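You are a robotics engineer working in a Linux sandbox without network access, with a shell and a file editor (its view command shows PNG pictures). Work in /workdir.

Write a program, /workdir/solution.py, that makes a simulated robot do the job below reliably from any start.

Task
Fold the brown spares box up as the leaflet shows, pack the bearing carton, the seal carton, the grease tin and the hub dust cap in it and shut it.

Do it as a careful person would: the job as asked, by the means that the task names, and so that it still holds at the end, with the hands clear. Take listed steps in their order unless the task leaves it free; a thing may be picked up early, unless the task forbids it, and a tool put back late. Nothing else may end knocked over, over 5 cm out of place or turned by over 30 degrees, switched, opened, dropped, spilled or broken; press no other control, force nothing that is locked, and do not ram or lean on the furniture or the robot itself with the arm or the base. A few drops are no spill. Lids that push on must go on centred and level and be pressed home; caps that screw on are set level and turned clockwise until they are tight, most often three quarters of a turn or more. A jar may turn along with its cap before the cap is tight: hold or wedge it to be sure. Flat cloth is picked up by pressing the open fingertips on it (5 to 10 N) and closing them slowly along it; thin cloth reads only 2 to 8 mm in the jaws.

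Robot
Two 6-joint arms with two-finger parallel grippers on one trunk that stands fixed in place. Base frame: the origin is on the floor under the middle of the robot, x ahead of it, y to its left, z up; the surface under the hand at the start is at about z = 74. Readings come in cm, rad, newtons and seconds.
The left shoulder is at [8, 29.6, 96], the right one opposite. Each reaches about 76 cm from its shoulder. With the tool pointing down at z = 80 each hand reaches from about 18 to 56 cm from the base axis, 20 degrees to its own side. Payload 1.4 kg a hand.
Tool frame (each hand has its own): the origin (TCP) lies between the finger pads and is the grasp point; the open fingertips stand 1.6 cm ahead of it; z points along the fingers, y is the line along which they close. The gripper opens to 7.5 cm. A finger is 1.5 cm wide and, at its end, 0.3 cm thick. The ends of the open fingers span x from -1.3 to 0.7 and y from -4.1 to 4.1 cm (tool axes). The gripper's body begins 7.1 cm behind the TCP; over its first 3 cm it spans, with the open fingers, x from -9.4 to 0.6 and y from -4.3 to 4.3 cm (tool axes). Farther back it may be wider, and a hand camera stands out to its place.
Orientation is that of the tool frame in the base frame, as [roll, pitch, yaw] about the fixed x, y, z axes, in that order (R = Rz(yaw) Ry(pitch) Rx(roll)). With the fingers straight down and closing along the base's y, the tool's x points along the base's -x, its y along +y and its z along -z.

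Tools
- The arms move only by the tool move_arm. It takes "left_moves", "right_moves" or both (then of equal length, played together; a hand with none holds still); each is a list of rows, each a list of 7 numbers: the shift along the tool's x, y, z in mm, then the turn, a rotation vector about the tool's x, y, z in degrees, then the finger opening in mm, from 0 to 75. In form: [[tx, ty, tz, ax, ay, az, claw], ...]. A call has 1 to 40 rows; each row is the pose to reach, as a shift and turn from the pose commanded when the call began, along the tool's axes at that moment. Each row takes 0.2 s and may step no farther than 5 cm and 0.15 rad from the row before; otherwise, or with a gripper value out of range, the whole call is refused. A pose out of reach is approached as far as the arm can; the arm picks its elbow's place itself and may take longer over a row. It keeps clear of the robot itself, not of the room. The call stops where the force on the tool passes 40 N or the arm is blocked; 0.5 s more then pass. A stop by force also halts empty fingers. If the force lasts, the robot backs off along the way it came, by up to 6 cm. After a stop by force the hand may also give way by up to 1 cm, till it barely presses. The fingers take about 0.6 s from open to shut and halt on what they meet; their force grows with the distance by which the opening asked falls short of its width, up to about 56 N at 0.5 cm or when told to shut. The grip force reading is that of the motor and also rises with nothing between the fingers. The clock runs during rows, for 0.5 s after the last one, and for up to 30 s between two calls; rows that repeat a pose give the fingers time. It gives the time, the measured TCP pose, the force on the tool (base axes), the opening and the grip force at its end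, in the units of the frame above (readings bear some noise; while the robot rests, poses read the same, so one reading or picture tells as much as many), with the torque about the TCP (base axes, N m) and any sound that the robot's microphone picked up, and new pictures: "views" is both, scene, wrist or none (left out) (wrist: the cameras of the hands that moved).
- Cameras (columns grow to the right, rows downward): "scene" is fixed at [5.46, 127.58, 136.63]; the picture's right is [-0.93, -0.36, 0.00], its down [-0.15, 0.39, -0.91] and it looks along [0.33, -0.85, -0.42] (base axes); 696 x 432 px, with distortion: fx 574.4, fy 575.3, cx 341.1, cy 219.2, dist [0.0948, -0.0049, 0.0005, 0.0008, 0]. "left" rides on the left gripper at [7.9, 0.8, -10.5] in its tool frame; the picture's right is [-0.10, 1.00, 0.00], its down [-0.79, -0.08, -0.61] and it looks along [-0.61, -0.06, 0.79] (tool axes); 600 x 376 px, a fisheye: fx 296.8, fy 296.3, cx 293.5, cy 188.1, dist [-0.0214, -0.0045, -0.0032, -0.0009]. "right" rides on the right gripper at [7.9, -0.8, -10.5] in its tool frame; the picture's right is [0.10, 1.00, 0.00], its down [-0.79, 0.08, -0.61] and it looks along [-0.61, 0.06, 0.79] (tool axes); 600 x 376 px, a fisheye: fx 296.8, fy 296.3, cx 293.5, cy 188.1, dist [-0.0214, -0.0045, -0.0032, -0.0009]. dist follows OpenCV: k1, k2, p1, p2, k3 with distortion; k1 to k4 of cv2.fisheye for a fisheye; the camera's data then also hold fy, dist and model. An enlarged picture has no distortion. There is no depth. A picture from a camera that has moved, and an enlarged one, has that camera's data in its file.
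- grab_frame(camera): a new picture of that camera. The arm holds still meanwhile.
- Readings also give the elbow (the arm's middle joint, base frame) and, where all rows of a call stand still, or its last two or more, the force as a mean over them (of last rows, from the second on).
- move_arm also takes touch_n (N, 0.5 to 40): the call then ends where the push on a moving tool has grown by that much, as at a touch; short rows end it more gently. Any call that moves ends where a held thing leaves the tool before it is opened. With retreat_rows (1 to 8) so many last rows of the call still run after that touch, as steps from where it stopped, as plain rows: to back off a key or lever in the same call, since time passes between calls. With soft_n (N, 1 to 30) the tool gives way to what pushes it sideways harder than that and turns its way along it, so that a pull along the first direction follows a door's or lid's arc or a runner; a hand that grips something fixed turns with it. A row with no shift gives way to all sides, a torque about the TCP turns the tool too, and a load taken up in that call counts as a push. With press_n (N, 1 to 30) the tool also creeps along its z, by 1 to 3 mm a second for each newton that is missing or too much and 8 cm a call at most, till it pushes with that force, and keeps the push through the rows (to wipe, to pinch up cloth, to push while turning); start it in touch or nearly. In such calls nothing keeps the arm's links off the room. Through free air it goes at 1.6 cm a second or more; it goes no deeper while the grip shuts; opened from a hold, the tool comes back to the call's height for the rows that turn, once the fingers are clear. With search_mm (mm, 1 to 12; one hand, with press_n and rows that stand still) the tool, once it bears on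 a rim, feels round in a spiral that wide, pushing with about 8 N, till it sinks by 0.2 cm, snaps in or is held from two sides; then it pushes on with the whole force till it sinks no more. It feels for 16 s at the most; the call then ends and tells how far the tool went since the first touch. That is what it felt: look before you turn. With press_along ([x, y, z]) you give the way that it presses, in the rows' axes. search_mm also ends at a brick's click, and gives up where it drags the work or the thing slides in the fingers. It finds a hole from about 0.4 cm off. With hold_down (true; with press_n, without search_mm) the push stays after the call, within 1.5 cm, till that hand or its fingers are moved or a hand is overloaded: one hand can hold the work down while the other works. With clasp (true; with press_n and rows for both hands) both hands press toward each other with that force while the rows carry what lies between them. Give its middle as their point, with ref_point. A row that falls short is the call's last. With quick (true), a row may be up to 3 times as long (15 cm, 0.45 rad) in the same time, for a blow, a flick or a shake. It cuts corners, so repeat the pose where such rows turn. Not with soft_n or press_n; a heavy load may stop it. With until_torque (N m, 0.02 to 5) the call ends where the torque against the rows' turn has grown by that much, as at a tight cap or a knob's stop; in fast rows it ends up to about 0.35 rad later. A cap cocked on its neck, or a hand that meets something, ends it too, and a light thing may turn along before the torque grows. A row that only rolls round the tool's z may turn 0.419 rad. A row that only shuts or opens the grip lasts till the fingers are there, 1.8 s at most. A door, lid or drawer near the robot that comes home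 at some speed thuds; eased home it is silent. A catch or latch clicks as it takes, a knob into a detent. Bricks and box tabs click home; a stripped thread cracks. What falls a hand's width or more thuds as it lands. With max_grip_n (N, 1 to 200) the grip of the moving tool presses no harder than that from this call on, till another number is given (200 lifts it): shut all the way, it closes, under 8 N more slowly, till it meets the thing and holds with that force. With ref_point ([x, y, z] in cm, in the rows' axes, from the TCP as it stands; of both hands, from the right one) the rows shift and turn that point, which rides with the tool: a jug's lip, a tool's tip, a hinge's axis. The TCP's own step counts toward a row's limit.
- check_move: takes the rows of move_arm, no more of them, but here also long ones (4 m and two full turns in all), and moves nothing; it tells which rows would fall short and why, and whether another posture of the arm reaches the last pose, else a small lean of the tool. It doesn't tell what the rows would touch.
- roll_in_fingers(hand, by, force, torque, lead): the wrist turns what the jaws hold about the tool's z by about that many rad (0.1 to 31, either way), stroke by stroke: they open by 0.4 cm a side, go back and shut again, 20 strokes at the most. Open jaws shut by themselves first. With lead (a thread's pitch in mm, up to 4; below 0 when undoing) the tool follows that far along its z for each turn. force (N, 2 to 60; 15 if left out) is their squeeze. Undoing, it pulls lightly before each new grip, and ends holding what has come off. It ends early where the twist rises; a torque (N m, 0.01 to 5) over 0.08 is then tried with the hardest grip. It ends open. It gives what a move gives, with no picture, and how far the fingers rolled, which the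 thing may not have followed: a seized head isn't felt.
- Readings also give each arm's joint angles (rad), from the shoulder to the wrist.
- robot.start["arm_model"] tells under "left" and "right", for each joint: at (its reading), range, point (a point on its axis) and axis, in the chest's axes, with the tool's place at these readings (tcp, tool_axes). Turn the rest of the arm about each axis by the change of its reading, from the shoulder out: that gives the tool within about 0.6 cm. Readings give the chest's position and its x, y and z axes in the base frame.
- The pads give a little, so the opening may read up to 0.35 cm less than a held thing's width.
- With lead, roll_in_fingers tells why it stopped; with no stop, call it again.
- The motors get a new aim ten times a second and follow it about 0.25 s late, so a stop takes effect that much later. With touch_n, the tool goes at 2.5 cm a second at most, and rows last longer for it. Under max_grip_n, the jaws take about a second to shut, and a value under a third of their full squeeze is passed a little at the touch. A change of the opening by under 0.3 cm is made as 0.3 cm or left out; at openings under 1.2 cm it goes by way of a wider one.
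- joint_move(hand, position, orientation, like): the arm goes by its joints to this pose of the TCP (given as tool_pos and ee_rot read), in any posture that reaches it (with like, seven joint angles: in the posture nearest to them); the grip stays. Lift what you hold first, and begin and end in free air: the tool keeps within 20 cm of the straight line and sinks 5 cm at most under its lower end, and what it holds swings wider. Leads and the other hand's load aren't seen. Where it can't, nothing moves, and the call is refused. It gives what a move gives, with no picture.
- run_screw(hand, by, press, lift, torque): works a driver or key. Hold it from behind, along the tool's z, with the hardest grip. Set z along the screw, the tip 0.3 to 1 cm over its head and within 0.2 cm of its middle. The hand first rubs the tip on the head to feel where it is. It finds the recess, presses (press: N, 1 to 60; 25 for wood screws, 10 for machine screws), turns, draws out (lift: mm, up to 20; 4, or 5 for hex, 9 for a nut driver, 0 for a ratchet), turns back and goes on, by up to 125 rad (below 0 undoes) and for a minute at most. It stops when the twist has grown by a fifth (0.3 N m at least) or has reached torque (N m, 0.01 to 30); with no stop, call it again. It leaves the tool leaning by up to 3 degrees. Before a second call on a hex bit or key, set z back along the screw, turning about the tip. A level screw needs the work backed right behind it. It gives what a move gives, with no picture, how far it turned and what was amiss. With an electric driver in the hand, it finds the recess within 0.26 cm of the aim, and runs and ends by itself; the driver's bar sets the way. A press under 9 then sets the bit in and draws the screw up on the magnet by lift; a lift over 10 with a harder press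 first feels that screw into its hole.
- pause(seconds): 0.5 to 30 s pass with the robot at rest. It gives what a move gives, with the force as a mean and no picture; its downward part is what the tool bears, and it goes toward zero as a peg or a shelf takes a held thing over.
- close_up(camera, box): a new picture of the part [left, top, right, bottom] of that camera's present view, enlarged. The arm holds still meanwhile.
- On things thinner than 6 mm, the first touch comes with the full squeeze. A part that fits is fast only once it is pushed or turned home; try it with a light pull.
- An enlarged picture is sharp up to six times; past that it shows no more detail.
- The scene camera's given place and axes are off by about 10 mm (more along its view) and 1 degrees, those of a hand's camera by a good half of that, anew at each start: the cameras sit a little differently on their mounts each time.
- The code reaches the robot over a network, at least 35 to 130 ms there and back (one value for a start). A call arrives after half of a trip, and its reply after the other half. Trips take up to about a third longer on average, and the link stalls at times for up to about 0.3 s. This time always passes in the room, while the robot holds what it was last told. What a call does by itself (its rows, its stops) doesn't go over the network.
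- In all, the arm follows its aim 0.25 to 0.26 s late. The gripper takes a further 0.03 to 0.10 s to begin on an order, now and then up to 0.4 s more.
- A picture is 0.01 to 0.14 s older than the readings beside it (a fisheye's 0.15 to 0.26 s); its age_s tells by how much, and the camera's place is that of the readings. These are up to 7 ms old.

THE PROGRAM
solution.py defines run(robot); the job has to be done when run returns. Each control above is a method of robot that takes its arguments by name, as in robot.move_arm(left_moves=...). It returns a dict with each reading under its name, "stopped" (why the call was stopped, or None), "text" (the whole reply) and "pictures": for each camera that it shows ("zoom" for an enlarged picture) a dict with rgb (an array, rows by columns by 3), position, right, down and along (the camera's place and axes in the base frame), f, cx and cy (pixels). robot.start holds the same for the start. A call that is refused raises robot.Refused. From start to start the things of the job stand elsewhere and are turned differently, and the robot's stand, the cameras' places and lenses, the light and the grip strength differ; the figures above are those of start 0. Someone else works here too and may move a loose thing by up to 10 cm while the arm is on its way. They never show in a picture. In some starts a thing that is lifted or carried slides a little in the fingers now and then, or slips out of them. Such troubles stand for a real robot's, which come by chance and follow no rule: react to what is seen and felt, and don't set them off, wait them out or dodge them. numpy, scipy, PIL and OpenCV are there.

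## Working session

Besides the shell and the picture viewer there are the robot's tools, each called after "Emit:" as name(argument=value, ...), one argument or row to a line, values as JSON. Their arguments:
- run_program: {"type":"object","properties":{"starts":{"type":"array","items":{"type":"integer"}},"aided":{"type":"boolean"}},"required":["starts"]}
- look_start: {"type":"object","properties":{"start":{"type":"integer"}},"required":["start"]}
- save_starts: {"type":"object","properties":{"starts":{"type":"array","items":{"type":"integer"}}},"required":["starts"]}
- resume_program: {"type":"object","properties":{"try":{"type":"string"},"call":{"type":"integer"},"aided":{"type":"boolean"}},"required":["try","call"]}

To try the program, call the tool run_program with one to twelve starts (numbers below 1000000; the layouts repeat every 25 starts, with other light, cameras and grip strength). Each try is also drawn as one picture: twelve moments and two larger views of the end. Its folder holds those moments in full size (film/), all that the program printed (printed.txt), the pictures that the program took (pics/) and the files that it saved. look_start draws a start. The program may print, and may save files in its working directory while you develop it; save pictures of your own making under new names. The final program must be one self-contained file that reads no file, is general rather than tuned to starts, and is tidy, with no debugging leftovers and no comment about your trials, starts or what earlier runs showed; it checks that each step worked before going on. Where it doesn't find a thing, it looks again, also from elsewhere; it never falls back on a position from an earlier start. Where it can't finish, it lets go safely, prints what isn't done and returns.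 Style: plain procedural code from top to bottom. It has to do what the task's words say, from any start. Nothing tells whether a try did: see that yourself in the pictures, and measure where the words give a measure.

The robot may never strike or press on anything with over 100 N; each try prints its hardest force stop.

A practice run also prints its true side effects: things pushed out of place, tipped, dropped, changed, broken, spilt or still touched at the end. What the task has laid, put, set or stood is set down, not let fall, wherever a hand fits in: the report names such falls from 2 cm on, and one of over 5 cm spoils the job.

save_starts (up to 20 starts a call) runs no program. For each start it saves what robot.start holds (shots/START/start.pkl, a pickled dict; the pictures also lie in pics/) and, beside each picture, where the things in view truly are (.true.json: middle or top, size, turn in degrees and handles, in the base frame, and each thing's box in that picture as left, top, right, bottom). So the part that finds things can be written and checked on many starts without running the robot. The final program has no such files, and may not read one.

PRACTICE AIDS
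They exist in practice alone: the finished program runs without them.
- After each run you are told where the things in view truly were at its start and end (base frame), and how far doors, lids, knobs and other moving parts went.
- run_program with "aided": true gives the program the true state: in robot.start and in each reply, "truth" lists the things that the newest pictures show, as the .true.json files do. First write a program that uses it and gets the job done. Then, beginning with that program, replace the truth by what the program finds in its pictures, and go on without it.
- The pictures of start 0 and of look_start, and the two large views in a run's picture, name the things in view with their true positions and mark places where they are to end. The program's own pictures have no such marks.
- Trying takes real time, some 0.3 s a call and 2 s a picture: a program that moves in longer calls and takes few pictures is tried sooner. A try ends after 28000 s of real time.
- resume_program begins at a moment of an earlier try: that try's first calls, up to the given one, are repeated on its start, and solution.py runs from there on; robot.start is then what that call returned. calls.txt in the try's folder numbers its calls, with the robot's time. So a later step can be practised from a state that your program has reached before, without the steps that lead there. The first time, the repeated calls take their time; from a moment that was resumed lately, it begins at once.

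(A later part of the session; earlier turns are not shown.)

Emit:
run_program(
  starts=[5034,5048,5047,5054,5045,3002,3019,2012],
  aided=true,
)

```text
start 5034: the program ran to its end; ended at 1361 s after 579 calls; force stops 0; side effects: none; picture: runs/072_start5034/film.png
truly, at the start (base frame, cm): brown spares box middle [51.1, 8.4, 74.1], turned 164.0 degrees; bearing carton middle [47.6, 41.1, 75.0], turned -164.0 degrees; brown spares box inside top [51.0, 8.2, 74.3], turned 164.0 degrees; seal carton middle [60.7, 32.2, 74.9], turned -169.0 degrees; grease tin middle [49.8, -37.4, 75.1], turned 71.0 degrees; hub dust cap middle [41.0, -33.6, 75.1], turned -92.0 degrees; brown spares box right lid wing middle [34.9, -11.5, 74.1], turned to 0.0 degrees (shut 90.0, open 0.0); brown spares box right back ear middle [37.0, 0.1, 74.1], turned to 0.0 degrees (shut 90.0, open 0.0); brown spares box lid middle [44.8, -13.9, 74.1], turned to 0.0 degrees (shut 90.0, open 0.0); brown spares box back wall middle [47.9, -3.0, 74.1], turned to -0.0 degrees (shut 90.0, open 0.0); brown spares box lid flap middle [41.9, -24.4, 74.1], turned to 0.0 degrees (shut 90.0, open 0.0); brown spares box right side middle [40.2, 11.4, 74.1], turned to 0.0 degrees (shut 90.0, open 0.0); brown spares box right front ear middle [43.3, 22.7, 74.1], turned to -0.0 degrees (shut 90.0, open 0.0); brown spares box left lid wing middle [54.7, -17.0, 74.1], turned to 0.0 degrees (shut 90.0, open 0.0); vise handle middle [65.9, 77.0, 93.5], turned to 0.0 degrees (shut -2400.0, open 3000.0); brown spares box left back ear middle [58.8, -6.0, 74.1], turned to 0.0 degrees (shut 90.0, open 0.0)
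truly, at the end (base frame, cm): brown spares box middle [38.8, 1.6, 74.1], turned -158.0 degrees; brown spares box inside top [38.9, 1.4, 74.3], turned -158.0 degrees; seal carton middle [33.6, 4.2, 75.2], turned 112.0 degrees; brown spares box wall top middle [35.5, 9.8, 79.5], turned to 88.1 degrees (shut 90.0, open 0.0); brown spares box front wall middle [35.4, 10.1, 76.8], turned to 89.5 degrees (shut 90.0, open 0.0); brown spares box left front ear middle [40.8, 11.9, 76.8], turned to 89.6 degrees (shut 90.0, open 0.0); brown spares box inner wall middle [35.6, 9.4, 76.9], turned to 91.2 degrees (shut 90.0, open 0.0); brown spares box lid flap middle [35.8, 9.0, 77.2], turned to 87.8 degrees (shut 90.0, open 0.0); brown spares box right back ear middle [36.7, -8.6, 76.8], turned to 93.1 degrees (shut 90.0, open 0.0); brown spares box back wall middle [42.3, -7.0, 76.8], turned to 88.0 degrees (shut 90.0, open 0.0); brown spares box right lid wing middle [31.3, -1.8, 77.4], turned to 90.1 degrees (shut 90.0, open 0.0); brown spares box lid middle [39.1, 0.9, 79.4], turned to 91.9 degrees (shut 90.0, open 0.0); brown spares box right side middle [30.8, -1.7, 76.8], turned to 89.2 degrees (shut 90.0, open 0.0); brown spares box left lid wing middle [46.5, 4.3, 77.4], turned to 92.2 degrees (shut 90.0, open 0.0); brown spares box left side middle [46.8, 4.8, 76.8], turned to 90.2 degrees (shut 90.0, open 0.0)
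truly, parts that move: brown spares box right lid wing turns from 90 (shut) to 0 (open) degrees: 0 at the start, 0 to 152.7 on the way, 90.1 at the end; brown spares box right back ear turns from 90 (shut) to 0 (open) degrees: 0 at the start, -36.3 to 161.9 on the way, 93.1 at the end; brown spares box lid turns from 90 (shut) to 0 (open) degrees: 0 at the start, -1.8 to 91.9 on the way, 91.9 at the end; brown spares box back wall turns from 90 (shut) to 0 (open) degrees: -0 at the start, -1.3 to 90.6 on the way, 88 at the end; brown spares box lid flap turns from 90 (shut) to 0 (open) degrees: 0 at the start, -14.2 to 110.5 on the way, 87.8 at the end; brown spares box right side turns from 90 (shut) to 0 (open) degrees: 0 at the start, 0 to 150.2 on the way, 89.2 at the end; brown spares box right front ear turns from 90 (shut) to 0 (open) degrees: -0 at the start, -35.8 to 152 on the way, 89.6 at the end; brown spares box left lid wing turns from 90 (shut) to 0 (open) degrees: 0 at the start, 0 to 156.5 on the way, 92.2 at the end

start 5048: the program ran to its end; ended at 1406 s after 572 calls; force stops 0; side effects: none; picture: runs/072_start5048/film.png
truly, at the start (base frame, cm): brown spares box middle [50.1, 9.3, 74.1], turned -177.0 degrees; bearing carton middle [28.0, 41.0, 75.0], turned 28.0 degrees; brown spares box inside top [50.1, 9.2, 74.3], turned -177.0 degrees; seal carton middle [41.9, 36.5, 74.9], turned 35.0 degrees; grease tin middle [34.8, -26.1, 75.1], turned 42.0 degrees; hub dust cap middle [27.2, -9.1, 75.1], turned -24.0 degrees; brown spares box right back ear middle [39.4, -3.0, 74.1], turned to 0.0 degrees (shut 90.0, open 0.0); brown spares box right lid wing middle [40.9, -14.6, 74.1], turned to 0.0 degrees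 (shut 90.0, open 0.0); brown spares box right front ear middle [38.2, 20.5, 74.1], turned to -0.0 degrees (shut 90.0, open 0.0); brown spares box right side middle [38.8, 8.8, 74.1], turned to 0.0 degrees (shut 90.0, open 0.0); brown spares box back wall middle [50.6, -2.5, 74.1], turned to -0.0 degrees (shut 90.0, open 0.0); brown spares box wall top middle [49.4, 24.1, 74.1], turned to -0.0 degrees (shut 90.0, open 0.0); brown spares box front wall middle [49.5, 21.1, 74.1], turned to -0.0 degrees (shut 90.0, open 0.0); brown spares box inner wall middle [49.2, 27.1, 74.1], turned to -0.0 degrees (shut 90.0, open 0.0); brown spares box lid middle [51.2, -13.8, 74.1], turned to 0.0 degrees (shut 90.0, open 0.0); brown spares box lid flap middle [51.7, -24.6, 74.1], turned to 0.0 degrees (shut 90.0, open 0.0)
truly, at the end (base frame, cm): brown spares box middle [39.6, 2.1, 74.1], turned -158.0 degrees; brown spares box inside top [39.6, 2.0, 74.3], turned -158.0 degrees; brown spares box wall top middle [36.2, 10.3, 79.5], turned to 88.1 degrees (shut 90.0, open 0.0); brown spares box front wall middle [36.1, 10.7, 76.8], turned to 89.5 degrees (shut 90.0, open 0.0); brown spares box left front ear middle [41.6, 12.5, 76.8], turned to 89.6 degrees (shut 90.0, open 0.0); brown spares box inner wall middle [36.4, 10.0, 76.9], turned to 91.3 degrees (shut 90.0, open 0.0); brown spares box lid flap middle [36.6, 9.6, 77.3], turned to 87.3 degrees (shut 90.0, open 0.0); brown spares box right back ear middle [37.6, -8.2, 76.8], turned to 89.6 degrees (shut 90.0, open 0.0); brown spares box back wall middle [43.1, -6.4, 76.8], turned to 87.7 degrees (shut 90.0, open 0.0); brown spares box lid middle [39.9, 1.5, 79.5], turned to 92.3 degrees (shut 90.0, open 0.0); brown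 spares box right lid wing middle [32.1, -1.3, 77.4], turned to 90.0 degrees (shut 90.0, open 0.0); brown spares box right side middle [31.5, -1.1, 76.8], turned to 89.3 degrees (shut 90.0, open 0.0); brown spares box left lid wing middle [47.3, 4.9, 77.4], turned to 91.9 degrees (shut 90.0, open 0.0); brown spares box left side middle [47.6, 5.4, 76.8], turned to 89.3 degrees (shut 90.0, open 0.0)
truly, parts that move: brown spares box right back ear turns from 90 (shut) to 0 (open) degrees: 0 at the start, -36.1 to 161.8 on the way, 89.6 at the end; brown spares box right lid wing turns from 90 (shut) to 0 (open) degrees: 0 at the start, 0 to 152.7 on the way, 90 at the end; brown spares box right front ear turns from 90 (shut) to 0 (open) degrees: -0 at the start, -35.6 to 152.2 on the way, 89.6 at the end; brown spares box right side turns from 90 (shut) to 0 (open) degrees: 0 at the start, 0 to 149.9 on the way, 89.3 at the end; brown spares box back wall turns from 90 (shut) to 0 (open) degrees: -0 at the start, -1.1 to 90.6 on the way, 87.7 at the end; brown spares box wall top turns from 90 (shut) to 0 (open) degrees: -0 at the start, -2.1 to 90.4 on the way, 88.1 at the end; brown spares box front wall turns from 90 (shut) to 0 (open) degrees: -0 at the start, -0.3 to 90.6 on the way, 89.5 at the end; brown spares box inner wall turns from 90 (shut) to 0 (open) degrees: -0 at the start, -0 to 128.7 on the way, 91.3 at the end

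start 5047: the program ran to its end; ended at 1432 s after 590 calls; force stops 0; side effects: none; picture: runs/072_start5047/film.png
truly, at the start (base frame, cm): brown spares box middle [41.0, -0.3, 74.1], turned -143.0 degrees; bearing carton middle [69.1, 28.5, 75.0], turned -96.0 degrees; brown spares box inside top [41.1, -0.4, 74.3], turned -143.0 degrees; seal carton middle [59.9, 40.7, 74.9], turned -153.0 degrees; grease tin middle [64.7, -42.8, 75.1], turned 173.0 degrees; hub dust cap middle [39.7, -35.1, 75.1], turned -38.0 degrees; brown spares box right side middle [32.0, -7.2, 74.1], turned to 0.0 degrees (shut 90.0, open 0.0); brown spares box inner wall middle [30.2, 13.8, 74.1], turned to -0.0 degrees (shut 90.0, open 0.0); brown spares box wall top middle [32.0, 11.5, 74.1], turned to -0.0 degrees (shut 90.0, open 0.0); brown spares box left front ear middle [42.8, 15.9, 74.1], turned to -0.0 degrees (shut 90.0, open 0.0); brown spares box front wall middle [33.8, 9.1, 74.1], turned to -0.0 degrees (shut 90.0, open 0.0); brown spares box right back ear middle [39.2, -16.5, 74.1], turned to 0.0 degrees (shut 90.0, open 0.0); brown spares box right front ear middle [24.9, 2.2, 74.1], turned to -0.0 degrees (shut 90.0, open 0.0); brown spares box back wall middle [48.2, -9.7, 74.1], turned to -0.0 degrees (shut 90.0, open 0.0); brown spares box left side middle [50.0, 6.6, 74.1], turned to 0.0 degrees (shut 90.0, open 0.0); brown spares box right lid wing middle [47.1, -25.2, 74.1], turned to 0.0 degrees (shut 90.0, open 0.0)
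truly, at the end (base frame, cm): brown spares box middle [39.1, 2.3, 74.1], turned -157.0 degrees; brown spares box inside top [39.1, 2.2, 74.3], turned -157.0 degrees; brown spares box wall top middle [35.5, 10.5, 79.5], turned to 88.0 degrees (shut 90.0, open 0.0); brown spares box front wall middle [35.4, 10.8, 76.8], turned to 89.5 degrees (shut 90.0, open 0.0); brown spares box left front ear middle [40.8, 12.7, 76.8], turned to 89.6 degrees (shut 90.0, open 0.0); brown spares box inner wall middle [35.7, 10.1, 76.9], turned to 91.3 degrees (shut 90.0, open 0.0); brown spares box lid flap middle [35.9, 9.7, 77.3], turned to 87.4 degrees (shut 90.0, open 0.0); brown spares box right back ear middle [37.3, -8.1, 76.8], turned to 89.5 degrees (shut 90.0, open 0.0); brown spares box back wall middle [42.7, -6.2, 76.8], turned to 87.6 degrees (shut 90.0, open 0.0); brown spares box lid middle [39.3, 1.7, 79.5], turned to 92.2 degrees (shut 90.0, open 0.0); brown spares box right lid wing middle [31.7, -1.2, 77.4], turned to 89.8 degrees (shut 90.0, open 0.0); brown spares box right side middle [31.1, -1.1, 76.8], turned to 89.3 degrees (shut 90.0, open 0.0); brown spares box left lid wing middle [46.7, 5.2, 77.4], turned to 91.3 degrees (shut 90.0, open 0.0); brown spares box left side middle [47.0, 5.8, 76.8], turned to 89.6 degrees (shut 90.0, open 0.0)
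truly, parts that move: brown spares box right side turns from 90 (shut) to 0 (open) degrees: 0 at the start, 0 to 149.5 on the way, 89.3 at the end; brown spares box inner wall turns from 90 (shut) to 0 (open) degrees: -0 at the start, -0.4 to 128.8 on the way, 91.3 at the end; brown spares box wall top turns from 90 (shut) to 0 (open) degrees: -0 at the start, -2.1 to 90.1 on the way, 88 at the end; brown spares box left front ear turns from 90 (shut) to 0 (open) degrees: -0 at the start, -47.3 to 151.8 on the way, 89.6 at the end; brown spares box front wall turns from 90 (shut) to 0 (open) degrees: -0 at the start, -0.3 to 90.6 on the way, 89.5 at the end; brown spares box right back ear turns from 90 (shut) to 0 (open) degrees: 0 at the start, -33.4 to 161 on the way, 89.5 at the end; brown spares box right front ear turns from 90 (shut) to 0 (open) degrees: -0 at the start, -32.9 to 152.7 on the way, 89.6 at the end; brown spares box back wall turns from 90 (shut) to 0 (open) degrees: -0 at the start, -1.4 to 90.5 on the way, 87.6 at the end

start 5054: the program ran to its end; ended at 1341 s after 552 calls; force stops 0; side effects: none; picture: runs/072_start5054/film.png
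truly, at the start (base frame, cm): brown spares box middle [51.7, -13.9, 74.1], turned 41.0 degrees; bearing carton middle [54.9, 41.8, 75.0], turned -15.0 degrees; brown spares box inside top [51.6, -13.8, 74.3], turned 41.0 degrees; seal carton middle [42.3, 23.2, 74.9], turned -16.0 degrees; grease tin middle [51.6, -50.5, 75.1], turned 145.0 degrees; hub dust cap middle [34.0, -32.0, 75.1], turned -75.0 degrees; brown spares box lid flap middle [29.3, 11.6, 74.1], turned to 0.0 degrees (shut 90.0, open 0.0); brown spares box lid middle [36.5, 3.5, 74.1], turned to 0.0 degrees (shut 90.0, open 0.0); brown spares box left lid wing middle [28.5, -3.1, 74.1], turned to 0.0 degrees (shut 90.0, open 0.0); brown spares box right lid wing middle [43.9, 10.5, 74.1], turned to 0.0 degrees (shut 90.0, open 0.0); brown spares box back wall middle [43.9, -5.0, 74.1], turned to -0.0 degrees (shut 90.0, open 0.0); brown spares box left back ear middle [35.5, -12.5, 74.1], turned to 0.0 degrees (shut 90.0, open 0.0); brown spares box right back ear middle [52.4, 2.4, 74.1], turned to 0.0 degrees (shut 90.0, open 0.0); brown spares box left side middle [43.2, -21.4, 74.1], turned to 0.0 degrees (shut 90.0, open 0.0); brown spares box left front ear middle [51.0, -30.2, 74.1], turned to -0.0 degrees (shut 90.0, open 0.0); brown spares box right side middle [60.2, -6.4, 74.1], turned to 0.0 degrees (shut 90.0, open 0.0)
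truly, at the end (base frame, cm): brown spares box middle [39.2, -2.2, 74.1], turned -24.0 degrees; brown spares box wall top middle [35.6, -10.3, 79.5], turned to 89.0 degrees (shut 90.0, open 0.0); brown spares box front wall middle [35.5, -10.6, 76.8], turned to 89.5 degrees (shut 90.0, open 0.0); brown spares box right front ear middle [40.9, -12.6, 76.8], turned to 89.6 degrees (shut 90.0, open 0.0); brown spares box inner wall middle [35.8, -10.0, 76.8], turned to 90.6 degrees (shut 90.0, open 0.0); brown spares box lid flap middle [35.9, -9.6, 77.2], turned to 86.9 degrees (shut 90.0, open 0.0); brown spares box left back ear middle [37.4, 8.2, 76.8], turned to 89.5 degrees (shut 90.0, open 0.0); brown spares box back wall middle [42.9, 6.3, 76.8], turned to 87.6 degrees (shut 90.0, open 0.0); brown spares box left lid wing middle [31.9, 1.3, 77.4], turned to 92.9 degrees (shut 90.0, open 0.0); brown spares box lid middle [39.4, -1.6, 79.4], turned to 92.4 degrees (shut 90.0, open 0.0); brown spares box left side middle [31.2, 1.2, 76.8], turned to 89.3 degrees (shut 90.0, open 0.0); brown spares box right side middle [47.1, -5.7, 76.8], turned to 89.7 degrees (shut 90.0, open 0.0)
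truly, parts that move: brown spares box lid flap turns from 90 (shut) to 0 (open) degrees: 0 at the start, -15.4 to 112.2 on the way, 86.9 at the end; brown spares box lid turns from 90 (shut) to 0 (open) degrees: 0 at the start, -0.3 to 92.4 on the way, 92.4 at the end; brown spares box left lid wing turns from 90 (shut) to 0 (open) degrees: 0 at the start, 0 to 158.7 on the way, 92.9 at the end; brown spares box right lid wing turns from 90 (shut) to 0 (open) degrees: 0 at the start, 0 to 158.1 on the way, 91.7 at the end; brown spares box back wall turns from 90 (shut) to 0 (open) degrees: -0 at the start, -1.4 to 90.6 on the way, 87.6 at the end; brown spares box left back ear turns from 90 (shut) to 0 (open) degrees: 0 at the start, -37.4 to 161.1 on the way, 89.5 at the end; brown spares box right back ear turns from 90 (shut) to 0 (open) degrees: 0 at the start, -42.3 to 157.7 on the way, 89.5 at the end; brown spares box left side turns from 90 (shut) to 0 (open) degrees: 0 at the start, 0 to 150.5 on the way, 89.3 at the end

start 5045: the program ran to its end; ended at 1455 s after 606 calls; force stops 0; side effects: none; picture: runs/072_start5045/film.png
truly, at the start (base frame, cm): brown spares box middle [50.2, 10.1, 74.1], turned -169.0 degrees; bearing carton middle [26.2, 35.9, 75.0], turned -70.0 degrees; brown spares box inside top [50.2, 10.0, 74.3], turned -169.0 degrees; seal carton middle [55.9, 52.3, 74.9], turned -156.0 degrees; grease tin middle [24.4, -17.2, 75.1], turned 16.0 degrees; hub dust cap middle [46.5, -36.7, 75.1], turned -132.0 degrees; brown spares box right front ear middle [36.8, 19.5, 74.1], turned to -0.0 degrees (shut 90.0, open 0.0); brown spares box right back ear middle [41.3, -3.5, 74.1], turned to 0.0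 degrees (shut 90.0, open 0.0); brown spares box right lid wing middle [44.5, -14.9, 74.1], turned to 0.0 degrees (shut 90.0, open 0.0); brown spares box wall top middle [47.4, 24.7, 74.1], turned to -0.0 degrees (shut 90.0, open 0.0); brown spares box inner wall middle [46.8, 27.6, 74.1], turned to -0.0 degrees (shut 90.0, open 0.0); brown spares box front wall middle [47.9, 21.8, 74.1], turned to -0.0 degrees (shut 90.0, open 0.0); brown spares box right side middle [39.1, 8.0, 74.1], turned to 0.0 degrees (shut 90.0, open 0.0); brown spares box back wall middle [52.4, -1.5, 74.1], turned to -0.0 degrees (shut 90.0, open 0.0); brown spares box lid middle [54.5, -12.6, 74.1], turned to 0.0 degrees (shut 90.0, open 0.0); brown spares box left front ear middle [59.0, 23.8, 74.1], turned to -0.0 degrees (shut 90.0, open 0.0)
truly, at the end (base frame, cm): brown spares box middle [39.8, 1.8, 74.1], turned -157.0 degrees; brown spares box inside top [39.8, 1.7, 74.3], turned -157.0 degrees; seal carton middle [34.5, 4.2, 75.2], turned 112.0 degrees; brown spares box wall top middle [36.3, 10.0, 79.5], turned to 87.7 degrees (shut 90.0, open 0.0); brown spares box front wall middle [36.2, 10.3, 76.8], turned to 89.5 degrees (shut 90.0, open 0.0); brown spares box left front ear middle [41.6, 12.2, 76.8], turned to 89.6 degrees (shut 90.0, open 0.0); brown spares box inner wall middle [36.5, 9.6, 76.9], turned to 91.7 degrees (shut 90.0, open 0.0); brown spares box lid flap middle [36.7, 9.2, 77.2], turned to 87.1 degrees (shut 90.0, open 0.0); brown spares box right back ear middle [37.9, -8.6, 76.8], turned to 89.5 degrees (shut 90.0, open 0.0); brown spares box back wall middle [43.3, -6.7, 76.8], turned to 87.6 degrees (shut 90.0, open 0.0); brown spares box right lid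 wing middle [32.4, -1.7, 77.4], turned to 90.7 degrees (shut 90.0, open 0.0); brown spares box lid middle [40.0, 1.2, 79.4], turned to 92.4 degrees (shut 90.0, open 0.0); brown spares box right side middle [31.8, -1.5, 76.8], turned to 89.3 degrees (shut 90.0, open 0.0); brown spares box left lid wing middle [47.4, 4.6, 77.4], turned to 92.6 degrees (shut 90.0, open 0.0); brown spares box left side middle [47.8, 5.2, 76.8], turned to 89.6 degrees (shut 90.0, open 0.0)
truly, parts that move: brown spares box right front ear turns from 90 (shut) to 0 (open) degrees: -0 at the start, -39.9 to 152 on the way, 89.6 at the end; brown spares box right back ear turns from 90 (shut) to 0 (open) degrees: 0 at the start, -40.3 to 161.3 on the way, 89.5 at the end; brown spares box right lid wing turns from 90 (shut) to 0 (open) degrees: 0 at the start, 0 to 154.2 on the way, 90.7 at the end; brown spares box wall top turns from 90 (shut) to 0 (open) degrees: -0 at the start, -2.2 to 90.1 on the way, 87.7 at the end; brown spares box inner wall turns from 90 (shut) to 0 (open) degrees: -0 at the start, -0 to 131.7 on the way, 91.7 at the end; brown spares box front wall turns from 90 (shut) to 0 (open) degrees: -0 at the start, -0.2 to 90.6 on the way, 89.5 at the end; brown spares box right side turns from 90 (shut) to 0 (open) degrees: 0 at the start, 0 to 151.4 on the way, 89.3 at the end; brown spares box back wall turns from 90 (shut) to 0 (open) degrees: -0 at the start, -1.6 to 90.6 on the way, 87.6 at the end

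start 3002: the program ran to its end; ended at 1328 s after 555 calls; force stops 0; side effects: none; picture: runs/072_start3002/film.png
truly, at the start (base frame, cm): brown spares box middle [50.1, 14.8, 74.1], turned 164.0 degrees; bearing carton middle [67.0, 43.6, 75.0], turned 107.0 degrees; brown spares box inside top [50.1, 14.6, 74.3], turned 164.0 degrees; seal carton middle [29.4, 16.1, 74.9], turned 5.0 degrees; grease tin middle [62.4, -21.3, 75.1], turned -30.0 degrees; hub dust cap middle [25.6, -19.5, 75.1], turned 105.0 degrees; brown spares box right side middle [39.3, 17.9, 74.1], turned to 0.0 degrees (shut 90.0, open 0.0); brown spares box right lid wing middle [33.7, -4.9, 74.1], turned to 0.0 degrees (shut 90.0, open 0.0); brown spares box right front ear middle [42.6, 29.2, 74.1], turned to -0.0 degrees (shut 90.0, open 0.0); brown spares box right back ear middle [36.0, 6.6, 74.1], turned to 0.0 degrees (shut 90.0, open 0.0); brown spares box lid middle [43.7, -7.4, 74.1], turned to 0.0 degrees (shut 90.0, open 0.0); brown spares box lid flap middle [40.7, -17.8, 74.1], turned to 0.0 degrees (shut 90.0, open 0.0); brown spares box front wall middle [53.4, 26.1, 74.1], turned to -0.0 degrees (shut 90.0, open 0.0); brown spares box back wall middle [46.8, 3.4, 74.1], turned to -0.0 degrees (shut 90.0, open 0.0); brown spares box wall top middle [54.3, 29.0, 74.1], turned to -0.0 degrees (shut 90.0, open 0.0); brown spares box inner wall middle [55.1, 31.8, 74.1], turned to -0.0 degrees (shut 90.0, open 0.0)
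truly, at the end (base frame, cm): brown spares box middle [38.6, 1.3, 74.1], turned -157.0 degrees; bearing carton middle [39.7, 6.4, 75.3], turned 23.0 degrees; brown spares box inside top [38.6, 1.1, 74.3], turned -157.0 degrees; brown spares box wall top middle [35.1, 9.5, 79.5], turned to 88.0 degrees (shut 90.0, open 0.0); brown spares box left front ear middle [40.4, 11.7, 76.8], turned to 89.6 degrees (shut 90.0, open 0.0); brown spares box front wall middle [35.0, 9.8, 76.8], turned to 89.5 degrees (shut 90.0, open 0.0); brown spares box inner wall middle [35.3, 9.1, 76.9], turned to 91.4 degrees (shut 90.0, open 0.0); brown spares box lid flap middle [35.4, 8.7, 77.2], turned to 87.2 degrees (shut 90.0, open 0.0); brown spares box right front ear middle [29.8, 7.2, 76.8], turned to 89.6 degrees (shut 90.0, open 0.0); brown spares box right back ear middle [36.7, -9.1, 76.8], turned to 90.2 degrees (shut 90.0, open 0.0); brown spares box back wall middle [42.2, -7.2, 76.8], turned to 87.7 degrees (shut 90.0, open 0.0); brown spares box right lid wing middle [31.2, -2.2, 77.4], turned to 90.1 degrees (shut 90.0, open 0.0); brown spares box right side middle [30.6, -2.1, 76.8], turned to 89.3 degrees (shut 90.0, open 0.0); brown spares box lid middle [38.9, 0.6, 79.4], turned to 92.3 degrees (shut 90.0, open 0.0); brown spares box left side middle [46.6, 4.7, 76.8], turned to 89.3 degrees (shut 90.0, open 0.0)
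truly, parts that move: brown spares box right side turns from 90 (shut) to 0 (open) degrees: 0 at the start, 0 to 151.4 on the way, 89.3 at the end; brown spares box right lid wing turns from 90 (shut) to 0 (open) degrees: 0 at the start, 0 to 152.9 on the way, 90.1 at the end; brown spares box right front ear turns from 90 (shut) to 0 (open) degrees: -0 at the start, -40.3 to 151.9 on the way, 89.6 at the end; brown spares box right back ear turns from 90 (shut) to 0 (open) degrees: 0 at the start, -40.8 to 162.1 on the way, 90.2 at the end; brown spares box lid turns from 90 (shut) to 0 (open) degrees: 0 at the start, -1.9 to 92.3 on the way, 92.3 at the end; brown spares box lid flap turns from 90 (shut) to 0 (open) degrees: 0 at the start, -15.8 to 105.3 on the way, 87.2 at the end; brown spares box front wall turns from 90 (shut) to 0 (open) degrees: -0 at the start, -0.3 to 90.6 on the way, 89.5 at the end; brown spares box back wall turns from 90 (shut) to 0 (open) degrees: -0 at the start, -1.3 to 90.6 on the way, 87.7 at the end

start 3019: the program ran to its end; ended at 185 s after 83 calls; force stops 0; side effects: none; picture: runs/072_start3019/film.png
truly, at the start (base frame, cm): brown spares box middle [51.1, 7.1, 74.1], turned 153.0 degrees; bearing carton middle [72.3, 32.5, 75.0], turned -43.0 degrees; brown spares box inside top [51.0, 7.0, 74.3], turned 153.0 degrees; seal carton middle [30.5, 18.0, 74.9], turned -176.0 degrees; grease tin middle [49.1, -37.8, 75.1], turned -155.0 degrees; hub dust cap middle [55.9, -28.4, 75.1], turned 94.0 degrees; brown spares box right lid wing middle [31.4, -9.3, 74.1], turned to 0.0 degrees (shut 90.0, open 0.0); brown spares box lid middle [40.7, -13.6, 74.1], turned to 0.0 degrees (shut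 90.0, open 0.0); brown spares box lid flap middle [35.9, -23.2, 74.1], turned to 0.0 degrees (shut 90.0, open 0.0); brown spares box right back ear middle [35.7, 1.7, 74.1], turned to 0.0 degrees (shut 90.0, open 0.0); brown spares box back wall middle [45.8, -3.5, 74.1], turned to -0.0 degrees (shut 90.0, open 0.0); brown spares box left lid wing middle [49.8, -18.5, 74.1], turned to 0.0 degrees (shut 90.0, open 0.0); brown spares box left back ear middle [55.9, -8.5, 74.1], turned to 0.0 degrees (shut 90.0, open 0.0); brown spares box right side middle [41.0, 12.2, 74.1], turned to 0.0 degrees (shut 90.0, open 0.0); brown spares box right front ear middle [46.3, 22.7, 74.1], turned to -0.0 degrees (shut 90.0, open 0.0); brown spares box left side middle [61.2, 2.0, 74.1], turned to 0.0 degrees (shut 90.0, open 0.0)
truly, at the end (base frame, cm): brown spares box middle [51.1, 7.1, 74.1], turned 153.0 degrees; bearing carton middle [72.3, 32.5, 75.0], turned -43.0 degrees; brown spares box inside top [51.0, 7.0, 74.3], turned 153.0 degrees; seal carton middle [30.5, 18.0, 74.9], turned -176.0 degrees; grease tin middle [49.1, -37.8, 75.1], turned -155.0 degrees; hub dust cap middle [55.9, -28.4, 75.1], turned 94.0 degrees; brown spares box lid flap middle [35.9, -23.2, 74.1], turned to 0.0 degrees (shut 90.0, open 0.0); brown spares box right front ear middle [46.3, 22.7, 74.1], turned to -0.0 degrees (shut 90.0, open 0.0); brown spares box lid middle [40.7, -13.6, 74.1], turned to 0.0 degrees (shut 90.0, open 0.0); brown spares box left lid wing middle [49.8, -18.5, 74.1], turned to 0.0 degrees (shut 90.0, open 0.0); brown spares box right lid wing middle [31.4, -9.3, 74.1], turned to 0.0 degrees (shut 90.0, open 0.0); brown spares box right side middle [41.0, 12.2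, 74.1], turned to 0.0 degrees (shut 90.0, open 0.0); brown spares box inner wall middle [59.1, 23.0, 74.1], turned to -0.0 degrees (shut 90.0, open 0.0); brown spares box wall top middle [57.8, 20.4, 74.1], turned to -0.0 degrees (shut 90.0, open 0.0); brown spares box front wall middle [56.4, 17.7, 74.1], turned to -0.0 degrees (shut 90.0, open 0.0)
truly, parts that move: brown spares box right lid wing turns from 90 (shut) to 0 (open) degrees: 0 at the start, 0 to 0 on the way, 0 at the end; brown spares box lid turns from 90 (shut) to 0 (open) degrees: 0 at the start, 0 to 0 on the way, 0 at the end; brown spares box lid flap turns from 90 (shut) to 0 (open) degrees: 0 at the start, 0 to 0 on the way, 0 at the end; brown spares box right back ear turns from 90 (shut) to 0 (open) degrees: 0 at the start, 0 to 0 on the way, 0 at the end; brown spares box back wall turns from 90 (shut) to 0 (open) degrees: -0 at the start, -0 to -0 on the way, -0 at the end; brown spares box left lid wing turns from 90 (shut) to 0 (open) degrees: 0 at the start, 0 to 0 on the way, 0 at the end; brown spares box left back ear turns from 90 (shut) to 0 (open) degrees: 0 at the start, 0 to 0 on the way, 0 at the end; brown spares box right side turns from 90 (shut) to 0 (open) degrees: 0 at the start, 0 to 0 on the way, 0 at the end

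start 2012: the program ran to its end; ended at 185 s after 83 calls; force stops 0; side effects: none; picture: runs/072_start2012/film.png
truly, at the start (base frame, cm): brown spares box middle [48.2, -1.3, 74.1], turned -164.0 degrees; bearing carton middle [75.2, 20.9, 75.0], turned 149.0 degrees; brown spares box inside top [48.2, -1.5, 74.3], turned -164.0 degrees; seal carton middle [33.9, 28.2, 74.9], turned -29.0 degrees; grease tin middle [27.4, -10.5, 75.1], turned -91.0 degrees; hub dust cap middle [32.6, -43.8, 75.1], turned -32.0 degrees; brown spares box right front ear middle [34.1, 6.9, 74.1], turned to -0.0 degrees (shut 90.0, open 0.0); brown spares box right side middle [37.3, -4.4, 74.1], turned to 0.0 degrees (shut 90.0, open 0.0); brown spares box right back ear middle [40.6, -15.7, 74.1], turned to 0.0 degrees (shut 90.0, open 0.0); brown spares box wall top middle [44.1, 13.0, 74.1], turned to -0.0 degrees (shut 90.0, open 0.0); brown spares box inner wall middle [43.3, 15.8, 74.1], turned to -0.0 degrees (shut 90.0, open 0.0); brown spares box front wall middle [45.0, 10.1, 74.1], turned to -0.0 degrees (shut 90.0, open 0.0); brown spares box right lid wing middle [44.7, -26.7, 74.1], turned to 0.0 degrees (shut 90.0, open 0.0); brown spares box back wall middle [51.4, -12.7, 74.1], turned to -0.0 degrees (shut 90.0, open 0.0); brown spares box left front ear middle [55.8, 13.1, 74.1], turned to -0.0 degrees (shut 90.0, open 0.0); brown spares box lid middle [54.5, -23.5, 74.1], turned to 0.0 degrees (shut 90.0, open 0.0)
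truly, at the end (base frame, cm): brown spares box middle [48.2, -1.3, 74.1], turned -164.0 degrees; bearing carton middle [75.2, 20.9, 75.0], turned 149.0 degrees; brown spares box inside top [48.2, -1.5, 74.3], turned -164.0 degrees; seal carton middle [33.9, 28.2, 74.9], turned -29.0 degrees; grease tin middle [27.4, -10.5, 75.1], turned -91.0 degrees; hub dust cap middle [32.6, -43.8, 75.1], turned -32.0 degrees; brown spares box right lid wing middle [44.7, -26.7, 74.1], turned to 0.0 degrees (shut 90.0, open 0.0); brown spares box right back ear middle [40.6, -15.7, 74.1], turned to 0.0 degrees (shut 90.0, open 0.0); brown spares box inner wall middle [43.3, 15.8, 74.1], turned to -0.0 degrees (shut 90.0, open 0.0); brown spares box lid flap middle [57.5, -34.0, 74.1], turned to 0.0 degrees (shut 90.0, open 0.0); brown spares box lid middle [54.5, -23.5, 74.1], turned to 0.0 degrees (shut 90.0, open 0.0); brown spares box wall top middle [44.1, 13.0, 74.1], turned to -0.0 degrees (shut 90.0, open 0.0); brown spares box right front ear middle [34.1, 6.9, 74.1], turned to -0.0 degrees (shut 90.0, open 0.0); brown spares box front wall middle [45.0, 10.1, 74.1], turned to -0.0 degrees (shut 90.0, open 0.0); brown spares box back wall middle [51.4, -12.7, 74.1], turned to -0.0 degrees (shut 90.0, open 0.0); brown spares box right side middle [37.3, -4.4, 74.1], turned to 0.0 degrees (shut 90.0, open 0.0)
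truly, parts that move: brown spares box right front ear turns from 90 (shut) to 0 (open) degrees: -0 at the start, -0 to -0 on the way, -0 at the end; brown spares box right side turns from 90 (shut) to 0 (open) degrees: 0 at the start, 0 to 0 on the way, 0 at the end; brown spares box right back ear turns from 90 (shut) to 0 (open) degrees: 0 at the start, 0 to 0 on the way, 0 at the end; brown spares box wall top turns from 90 (shut) to 0 (open) degrees: -0 at the start, -0 to -0 on the way, -0 at the end; brown spares box inner wall turns from 90 (shut) to 0 (open) degrees: -0 at the start, -0 to -0 on the way, -0 at the end; brown spares box front wall turns from 90 (shut) to 0 (open) degrees: -0 at the start, -0 to -0 on the way, -0 at the end; brown spares box right lid wing turns from 90 (shut) to 0 (open) degrees: 0 at the start, 0 to 0 on the way, 0 at the end; brown spares box back wall turns from 90 (shut) to 0 (open) degrees: -0 at the start, -0 to -0 on the way, -0 at the end
```

```bash
cd /workdir; grep -E 'Try|Not|Trace|route|calls|gains' runs/072_start*/out.txt; echo; cat runs/072_start3019/out.txt | tail -40; echo; tail -40 runs/072_start2012/out.txt
```

```text
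runs/072_start2012/out.txt:gains [1.   1.   0.99] [1.01 1.   1.03]
runs/072_start2012/out.txt:Not done: folding the box, packing the parts, shutting the box, because the hub dust cap was not found.
runs/072_start2012/out.txt:calls 83 t 185 cpu 20
runs/072_start3002/out.txt:gains [0.97 1.   1.03] [0.94 1.   1.05]
runs/072_start3002/out.txt:calls 555 t 1328 cpu 90
runs/072_start3019/out.txt:gains [0.99 1.   1.05] [0.98 1.   1.04]
runs/072_start3019/out.txt:Not done: folding the box, packing the parts, shutting the box, because the hub dust cap was not found.
runs/072_start3019/out.txt:calls 83 t 184 cpu 19
runs/072_start5034/out.txt:gains [1.13 1.   0.93] [1.01 1.   0.98]
runs/072_start5034/out.txt:Trying again: the hub dust cap slipped out of the fingers.
runs/072_start5034/out.txt:calls 579 t 1361 cpu 92
runs/072_start5045/out.txt:gains [0.98 1.   1.09] [0.96 1.   1.08]
runs/072_start5045/out.txt:Trying again: the seal carton slipped out of the fingers.
runs/072_start5045/out.txt:calls 606 t 1455 cpu 99
runs/072_start5047/out.txt:gains [0.97 1.   1.06] [0.99 1.   1.01]
runs/072_start5047/out.txt:calls 590 t 1432 cpu 98
runs/072_start5048/out.txt:gains [1.07 1.   0.92] [1.   1.   0.99]
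runs/072_start5048/out.txt:calls 572 t 1406 cpu 92
runs/072_start5054/out.txt:gains [0.97 1.   1.06] [0.96 1.   1.07]
runs/072_start5054/out.txt:calls 552 t 1341 cpu 86

gains [0.99 1.   1.05] [0.98 1.   1.04]
gauge [ 0.2 -0.2 -0.6]
  survey bearing carton [ 55.2 -28.8] 1.00 next 0.98
  survey seal carton [30.8 17.6] 1.46 next 0.96
  survey grease tin [ 48.4 -38. ] 1.27 next 0.30
  survey hub dust cap [ 82.4 -29.2] 0.64 next 0.16
  survey bearing carton [ 55.6 -28.4] 1.20 next 1.16
  survey seal carton [30.8 18. ] 1.65 next 0.97
  survey grease tin [ 48.4 -38. ] 1.49 next 0.24
  survey hub dust cap [81.2  9.6] 0.47 next 0.40
Not done: folding the box, packing the parts, shutting the box, because the hub dust cap was not found.
    (83) end: box 51.1,7.1,153  |
calls 83 t 184 cpu 19

gains [1.   1.   0.99] [1.01 1.   1.03]
gauge [-1.1 -0.2 -0.7]
  survey bearing carton [ 26.  -10.8] 1.00 next 1.00
  survey seal carton [32.8 28. ] 1.47 next 1.00
  survey grease tin [ 30.8 -43.6] 1.00 next 0.31
  survey hub dust cap [ 70.8 -28.4] 0.61 next 0.59
  survey bearing carton [ 26.  -10.8] 1.20 next 1.09
  survey seal carton [32.8 28. ] 1.66 next 1.00
  survey grease tin [ 31.2 -43.6] 1.19 next 0.09
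  survey hub dust cap [ 70.8 -28.8] 0.33 next 0.23
Not done: folding the box, packing the parts, shutting the box, because the hub dust cap was not found.
    (83) end: box 48.2,-1.3,-164  |
calls 83 t 185 cpu 20
```

```bash
cd /workdir; cat src/e_run.py
```

```text
# ---------------------------------------------------------------- carrying the parts

def part_grip(place, heading, lean):
    """Pose of jaws round a part that lies on the table, the fingers leaning toward a heading."""
    return backed(pose([place[0], place[1], TABLE + 0.85 + 0.005 * lean], about(Z, heading) @ about(Y, -lean) @ DOWN), 1.1)


def grip_room(hand, tool, dots):
    """How well a grip suits an arm, the way in and out and the room for the open fingers counted."""
    fingers = finger_balls(7.2)
    spare = min(np.min(cdist(carry(backed(tool, back), fingers[:, :3]), dots).min(1) - fingers[:, 3]) for back in (0, 2, 4))
    return min(3, 4 * (spare + 0.5), *(room(hand, near, dots) for near in (tool, raised(tool, 3), backed(tool, 7))))


def best_grip(name):
    """The margin, heading and lean of the best grip on a part."""
    part = PARTS[name]
    hand, place, dots = part["hand"], part["place"], obstacles(name)
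    dots = np.vstack([dots[0], dots[(np.linalg.norm(dots[:, :2] - place[:2], axis=1) < 30) & (dots[:, 2] > TABLE + 0.5)]])
    home, grips = bearing(hand, place), []
    faces = place[2] + np.arange(0, 360, 90) if part["square"] else home + np.arange(-90, 91, 30)
    for face, askew, lean in product(faces, (0, 10, -10, 18, -18) if part["square"] else (0,), (12, 20, 30, 40, 48)):
        aside = abs(wrap(face + askew - home))
        if aside < 100:
            margin = grip_room(hand, part_grip(place, face + askew, lean), dots)
            grips.append((margin - 0.03 * lean - 0.1 * abs(askew) - 0.005 * aside, margin, face + askew, lean))
    return max(grips)[1:]


def pull_in(name):
    """Press on a part that is too far to grip and slide it toward the shoulder."""
    part, dots = PARTS[name], obstacles()
    hand, top = part["hand"], np.r_[part["place"][:2], TABLE + part["height"]]
    inward = -about(Z, bearing(hand, top)) @ X
    poses = [hand_pose(hand, top + 0.5 * inward, lean, 0, roll) for lean in (40, 48, 58, 68) for roll in (0, 90, -90)]
    tool = max(poses, key=lambda tool: min(2, room(hand, tool, dots), room(hand, raised(tool, 3), dots)))
    end = pose(10 * inward) @ tool
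    swing(hand, raised(tool, 3), 0)
    go({hand: [tool, (tool, 0, -5 * Z), (tool, 0, 2 * inward - 5 * Z), end, (end, 0, 0 * Z), raised(end, 4)]}, speed=5)
    part["place"][:2] += 8 * inward[:2]


def take(name):
    """Go to a part, looking again when the fingers are just above it, and grip it. Gives the grip's lean."""
    part = PARTS[name]
    hand = part["hand"]
    to_rest(OTHER[hand])
    for _ in range(5):
        find_part(name)
        margin, heading, lean = best_grip(name)
        print(f"  grip {name} {margin:.1f} {wrap(heading - bearing(hand, part['place'])):.0f} {lean}")  # dev
        if margin < 0 and span(hand, part["place"]) > 55:
            pull_in(name)
            continue
        if margin < -2:
            raise Failed(f"there is no room to grip the {name}")
        grip, above = part_grip(part["place"], heading, lean), 3.2 / np.cos(np.radians(lean))
        swing(hand, backed(grip, 8))
        go({hand: [backed(grip, above)]}, speed=6, rest=2)
        if sight_part(name, False):
            grip = part_grip(part["place"], heading, lean)
            go({hand: [backed(grip, above - 0.5), grip]}, speed=6, rest=1)
            go({hand: [(grip, 0)]}, speed=30, rest=4, max_grip_n=20)
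            if holds(name):
                return lean
            go({hand: [(grip, 75)]}, speed=30, rest=2)
        go({hand: [backed(grip, 8)]})
    raise Failed(f"the {name} could not be gripped")


def holds(name):
    return -0.5 < opening(PARTS[name]["hand"]) - PARTS[name]["width"] < 1.0


def set_down(name, tool):
    hand = PARTS[name]["hand"]
    go({hand: [raised(tool, 1)]}, speed=6)
    go({hand: [(tool, 0, -3 * Z), tool, tool, (tool, 0, 0 * Z)]}, speed=3, rest=1)
    held = holds(name)
    go({hand: [(tool, min(10 * PARTS[name]["width"] + 8, 75))]}, speed=30, rest=2, may_stop=True)
    go({hand: [raised(tool, 8 if span(hand, tool[:3, 3]) < 55 else 4)]})
    ARM[hand]["load"] = np.zeros((0, 4))
    if not held:
        raise Failed(f"the {name} slipped out of the fingers")


def carry_part(name, goal, height):
    """Carry a gripped part at a height to a pose and set it down; if the way is barred, put it back."""
    part, hand = PARTS[name], PARTS[name]["hand"]
    grip = ARM[hand]["aim"]
    corners = carry(inverse(grip), part_corners(name, part["place"])[::1 if part["square"] else 3])
    ARM[hand]["load"], STATE["taking"] = np.c_[corners, np.full(len(corners), 0.3)], name
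    lifted = raised(grip, height if span(hand, part["place"]) < 55 else 3)
    try:
        go({hand: [lifted]})
        swing(hand, raised(goal, height), rest=2)
        if holds(name) and height > 5:
            check_box(hand)
    except Failed:
        if holds(name):
            swing(hand, lifted)
            set_down(name, grip)
        raise
    finally:
        STATE["taking"] = None
    if not holds(name):
        raise Failed(f"the {name} slipped out of the fingers")
    set_down(name, goal)
    moved = goal @ inverse(grip) @ on_table(*part["place"])
    part["place"] = np.array([moved[0, 3], moved[1, 3], np.degrees(np.arctan2(moved[1, 0], moved[0, 0]))])


def park(name):
    """Set a part down beside the robot, out of the way of the folding and within easy reach."""
    part, hand, swept = PARTS[name], PARTS[name]["hand"], swept_ground()
    to_rest(OTHER[hand])
    find_part(name)
    if swept.query(part["place"][:2])[0] > 7 and span(hand, part["place"]) < 52:
        return
    lean = take(name)
    others = [other["place"][:2] for other in PARTS.values() if other is not part]
    dots, spots = box_dots(), []
    for spot in product(range(24, 60), SIDE[hand] * np.arange(32, 60)):
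        spare = min(swept.query(spot)[0] - 5, 1.5 * (STATE["busy"].query(spot)[0] - 3), cdist([spot], others).min() - 8,
                    0.5 * (54 - span(hand, spot)), room(hand, part_grip(spot, bearing(hand, spot), lean), dots[::20]), 4)
        spots.append((spare - 0.02 * np.linalg.norm(spot - part["place"][:2]), spot))
    spot = max(spots)[1]
    print("  park", name, np.round(max(spots)[0], 1), np.array(spot))  # dev
    carry_part(name, part_grip(spot, bearing(hand, spot), lean), 3.5)


def pack(name):
    """Set a part down in its quarter of the floor: the front hand fills the front row, the other the back row."""
    part, hand = PARTS[name], PARTS[name]["hand"]
    try:
        lean = take(name)
    except Failed:
        if part["missed"] or not is_inside(part["place"]):
            raise
        back_off()
        part["packed"] = on_floor(part["place"])  # it has slipped into the box, and there it may stay
        return
    in_front = hand == BOX["hands"][0]
    column = sum(other["hand"] == hand and "packed" in other for other in PARTS.values())
    spot, way = np.array([7 * column - 3.5, -3.8 if in_front else 3.4]), from_box(Y if in_front else -X)
    goal = part_grip(carry(box_frame(), [*spot, 0]), np.degrees(np.arctan2(way[1], way[0])), lean)
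    below = [other["height"] for other in PARTS.values() if "packed" in other and np.linalg.norm(other["packed"] - spot) < 5.3]
    carry_part(name, raised(goal, 0.3 + max(below, default=0)), 7.5)
    if not sight_part(name, False):
        find_part(name)
    if not is_inside(part["place"]):
        raise Failed(f"the {name} is not in the box")
    part["packed"] = spot


def move_part(name, step):
    """Do a step with a part; after a mishap find the box and the parts again and start the step anew."""
    for _ in range(5):
        try:
            return step(name)
        except Failed as failure:
            print(f"Trying again: {failure}.")
            back_off()
            look()
            survey()
    raise Failed(f"the {name} could not be moved")


# ---------------------------------------------------------------- the steps of the leaflet

EARS = ("near back ear", "near front ear", "far front ear", "far back ear")
LID_ROW = ("back wall", "lid", "lid flap")


def stand_up(name, station):
    """Fold a side wall or a lid wing upright. Like each step below, it does one thing and tells whether all was done already."""
    if BOX["angles"][name] > 82:
        return True
    if not is_at(station):
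        slide_to(station)
    elif lift(name):
        crease(name)


def lift_inner_wall():
    """Lift the inner wall's edge while the ears are not yet in the hand's way."""
    if is_at(FOR_FRONT):
        return lift("inner wall")
    slide_to(FOR_FRONT)


def fold_ears():
    names = [name for name in EARS if BOX["angles"][name] < 55]
    if not names:
        return True
    if not is_at(FOR_FRONT):
        slide_to(FOR_FRONT)
    elif names == [EARS[-1]]:
        turn_ears(names, BOX["hands"][1])
    else:
        turn_ears([name for name in names if name != EARS[-1]], BOX["hands"][0])


def fold_front():
    if BOX["angles"]["front wall"] > 82 and BOX["angles"]["wall top"] > 70:
        BOX["angles"].update(LATCHED)
        return True
    if not is_at(FOR_FRONT):
        slide_to(FOR_FRONT)
    elif BOX["angles"]["front wall"] > 25:
        roll_over()
    elif lift("inner wall"):
        raise_front()


def fold_back():
    back, lid, flap = (BOX["angles"][name] for name in LID_ROW)
    if back > 12 and back + lid + flap > 75:
        return True
    if not is_at(FOR_LID):
        slide_to(FOR_LID)
    elif lift("lid flap"):
        raise_lid()


def shut():
    back, lid = BOX["angles"]["back wall"], BOX["angles"]["lid"]
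    if back > 80 and back + lid > 175:
        return True
    if back > 70 and back + lid > 162:  # the flap is in, but not yet home
        press_lid()
    elif STATE.pop("lid tried", False):  # a wing may have caught on a side wall that leans in
        for name in SIDES:
            slide_to(FOR_LID, [name])
    elif not is_at(FOR_LID):
        slide_to(FOR_LID)
    else:
        shut_lid()
        STATE["lid tried"] = True


def work(what, panels, step, *arguments):
    """Go on with a step, looking at the box and the panels after each move, until it is seen to be done."""
    for _ in range(12):
        try:
            if step(*arguments):
                return
            look(*panels)
        except Failed as failure:
            print(f"Trying again: {failure}.")
            STATE["out of reach"] = "reach" in str(failure)
            back_off()
            look(*panels)
    raise Failed(f"{what} could not be done")


def fold_box():
    calibrate()
    survey()
    for name in sorted(PARTS, key=lambda name: -abs(PARTS[name]["place"][1])):
        move_part(name, park)
    look()
    for side in ("near", "far"):
        work(f"the {side} side wall", (f"{side} side", f"{side} front ear", f"{side} back ear"), stand_up, f"{side} side", FOR_SIDES)
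    work("lifting the inner wall", ("inner wall",), lift_inner_wall)
    work("the ears", EARS, fold_ears)
    work("the front wall", ("front wall", "inner wall"), fold_front)
    for name in ("far lid wing", "near lid wing"):
        work(f"the {name}", (name,), stand_up, name, FOR_WINGS)
    work("the back wall", LID_ROW, fold_back)


def pack_parts():
    for name in sorted(PARTS, key=lambda name: BOX["hands"].index(PARTS[name]["hand"])):
        move_part(name, pack)


def shut_box():
    look(*LID_ROW)
    work("shutting the lid", LID_ROW, shut)


def run(robot):
    start_arms(robot)
    to_do = {"folding the box": fold_box, "packing the parts": pack_parts, "shutting the box": shut_box}
    try:
        for what in list(to_do):
            to_do[what]()
            del to_do[what]
        print("The box is folded, packed and shut.")
    except Exception as failure:
        print(f"Not done: {', '.join(to_do)}, because {failure}.")
        back_off()
    for hand in HANDS:
        try:
            to_rest(hand)
        except Failed as failure:
            print(f"The {hand} hand stays where it is: {failure}.")
```

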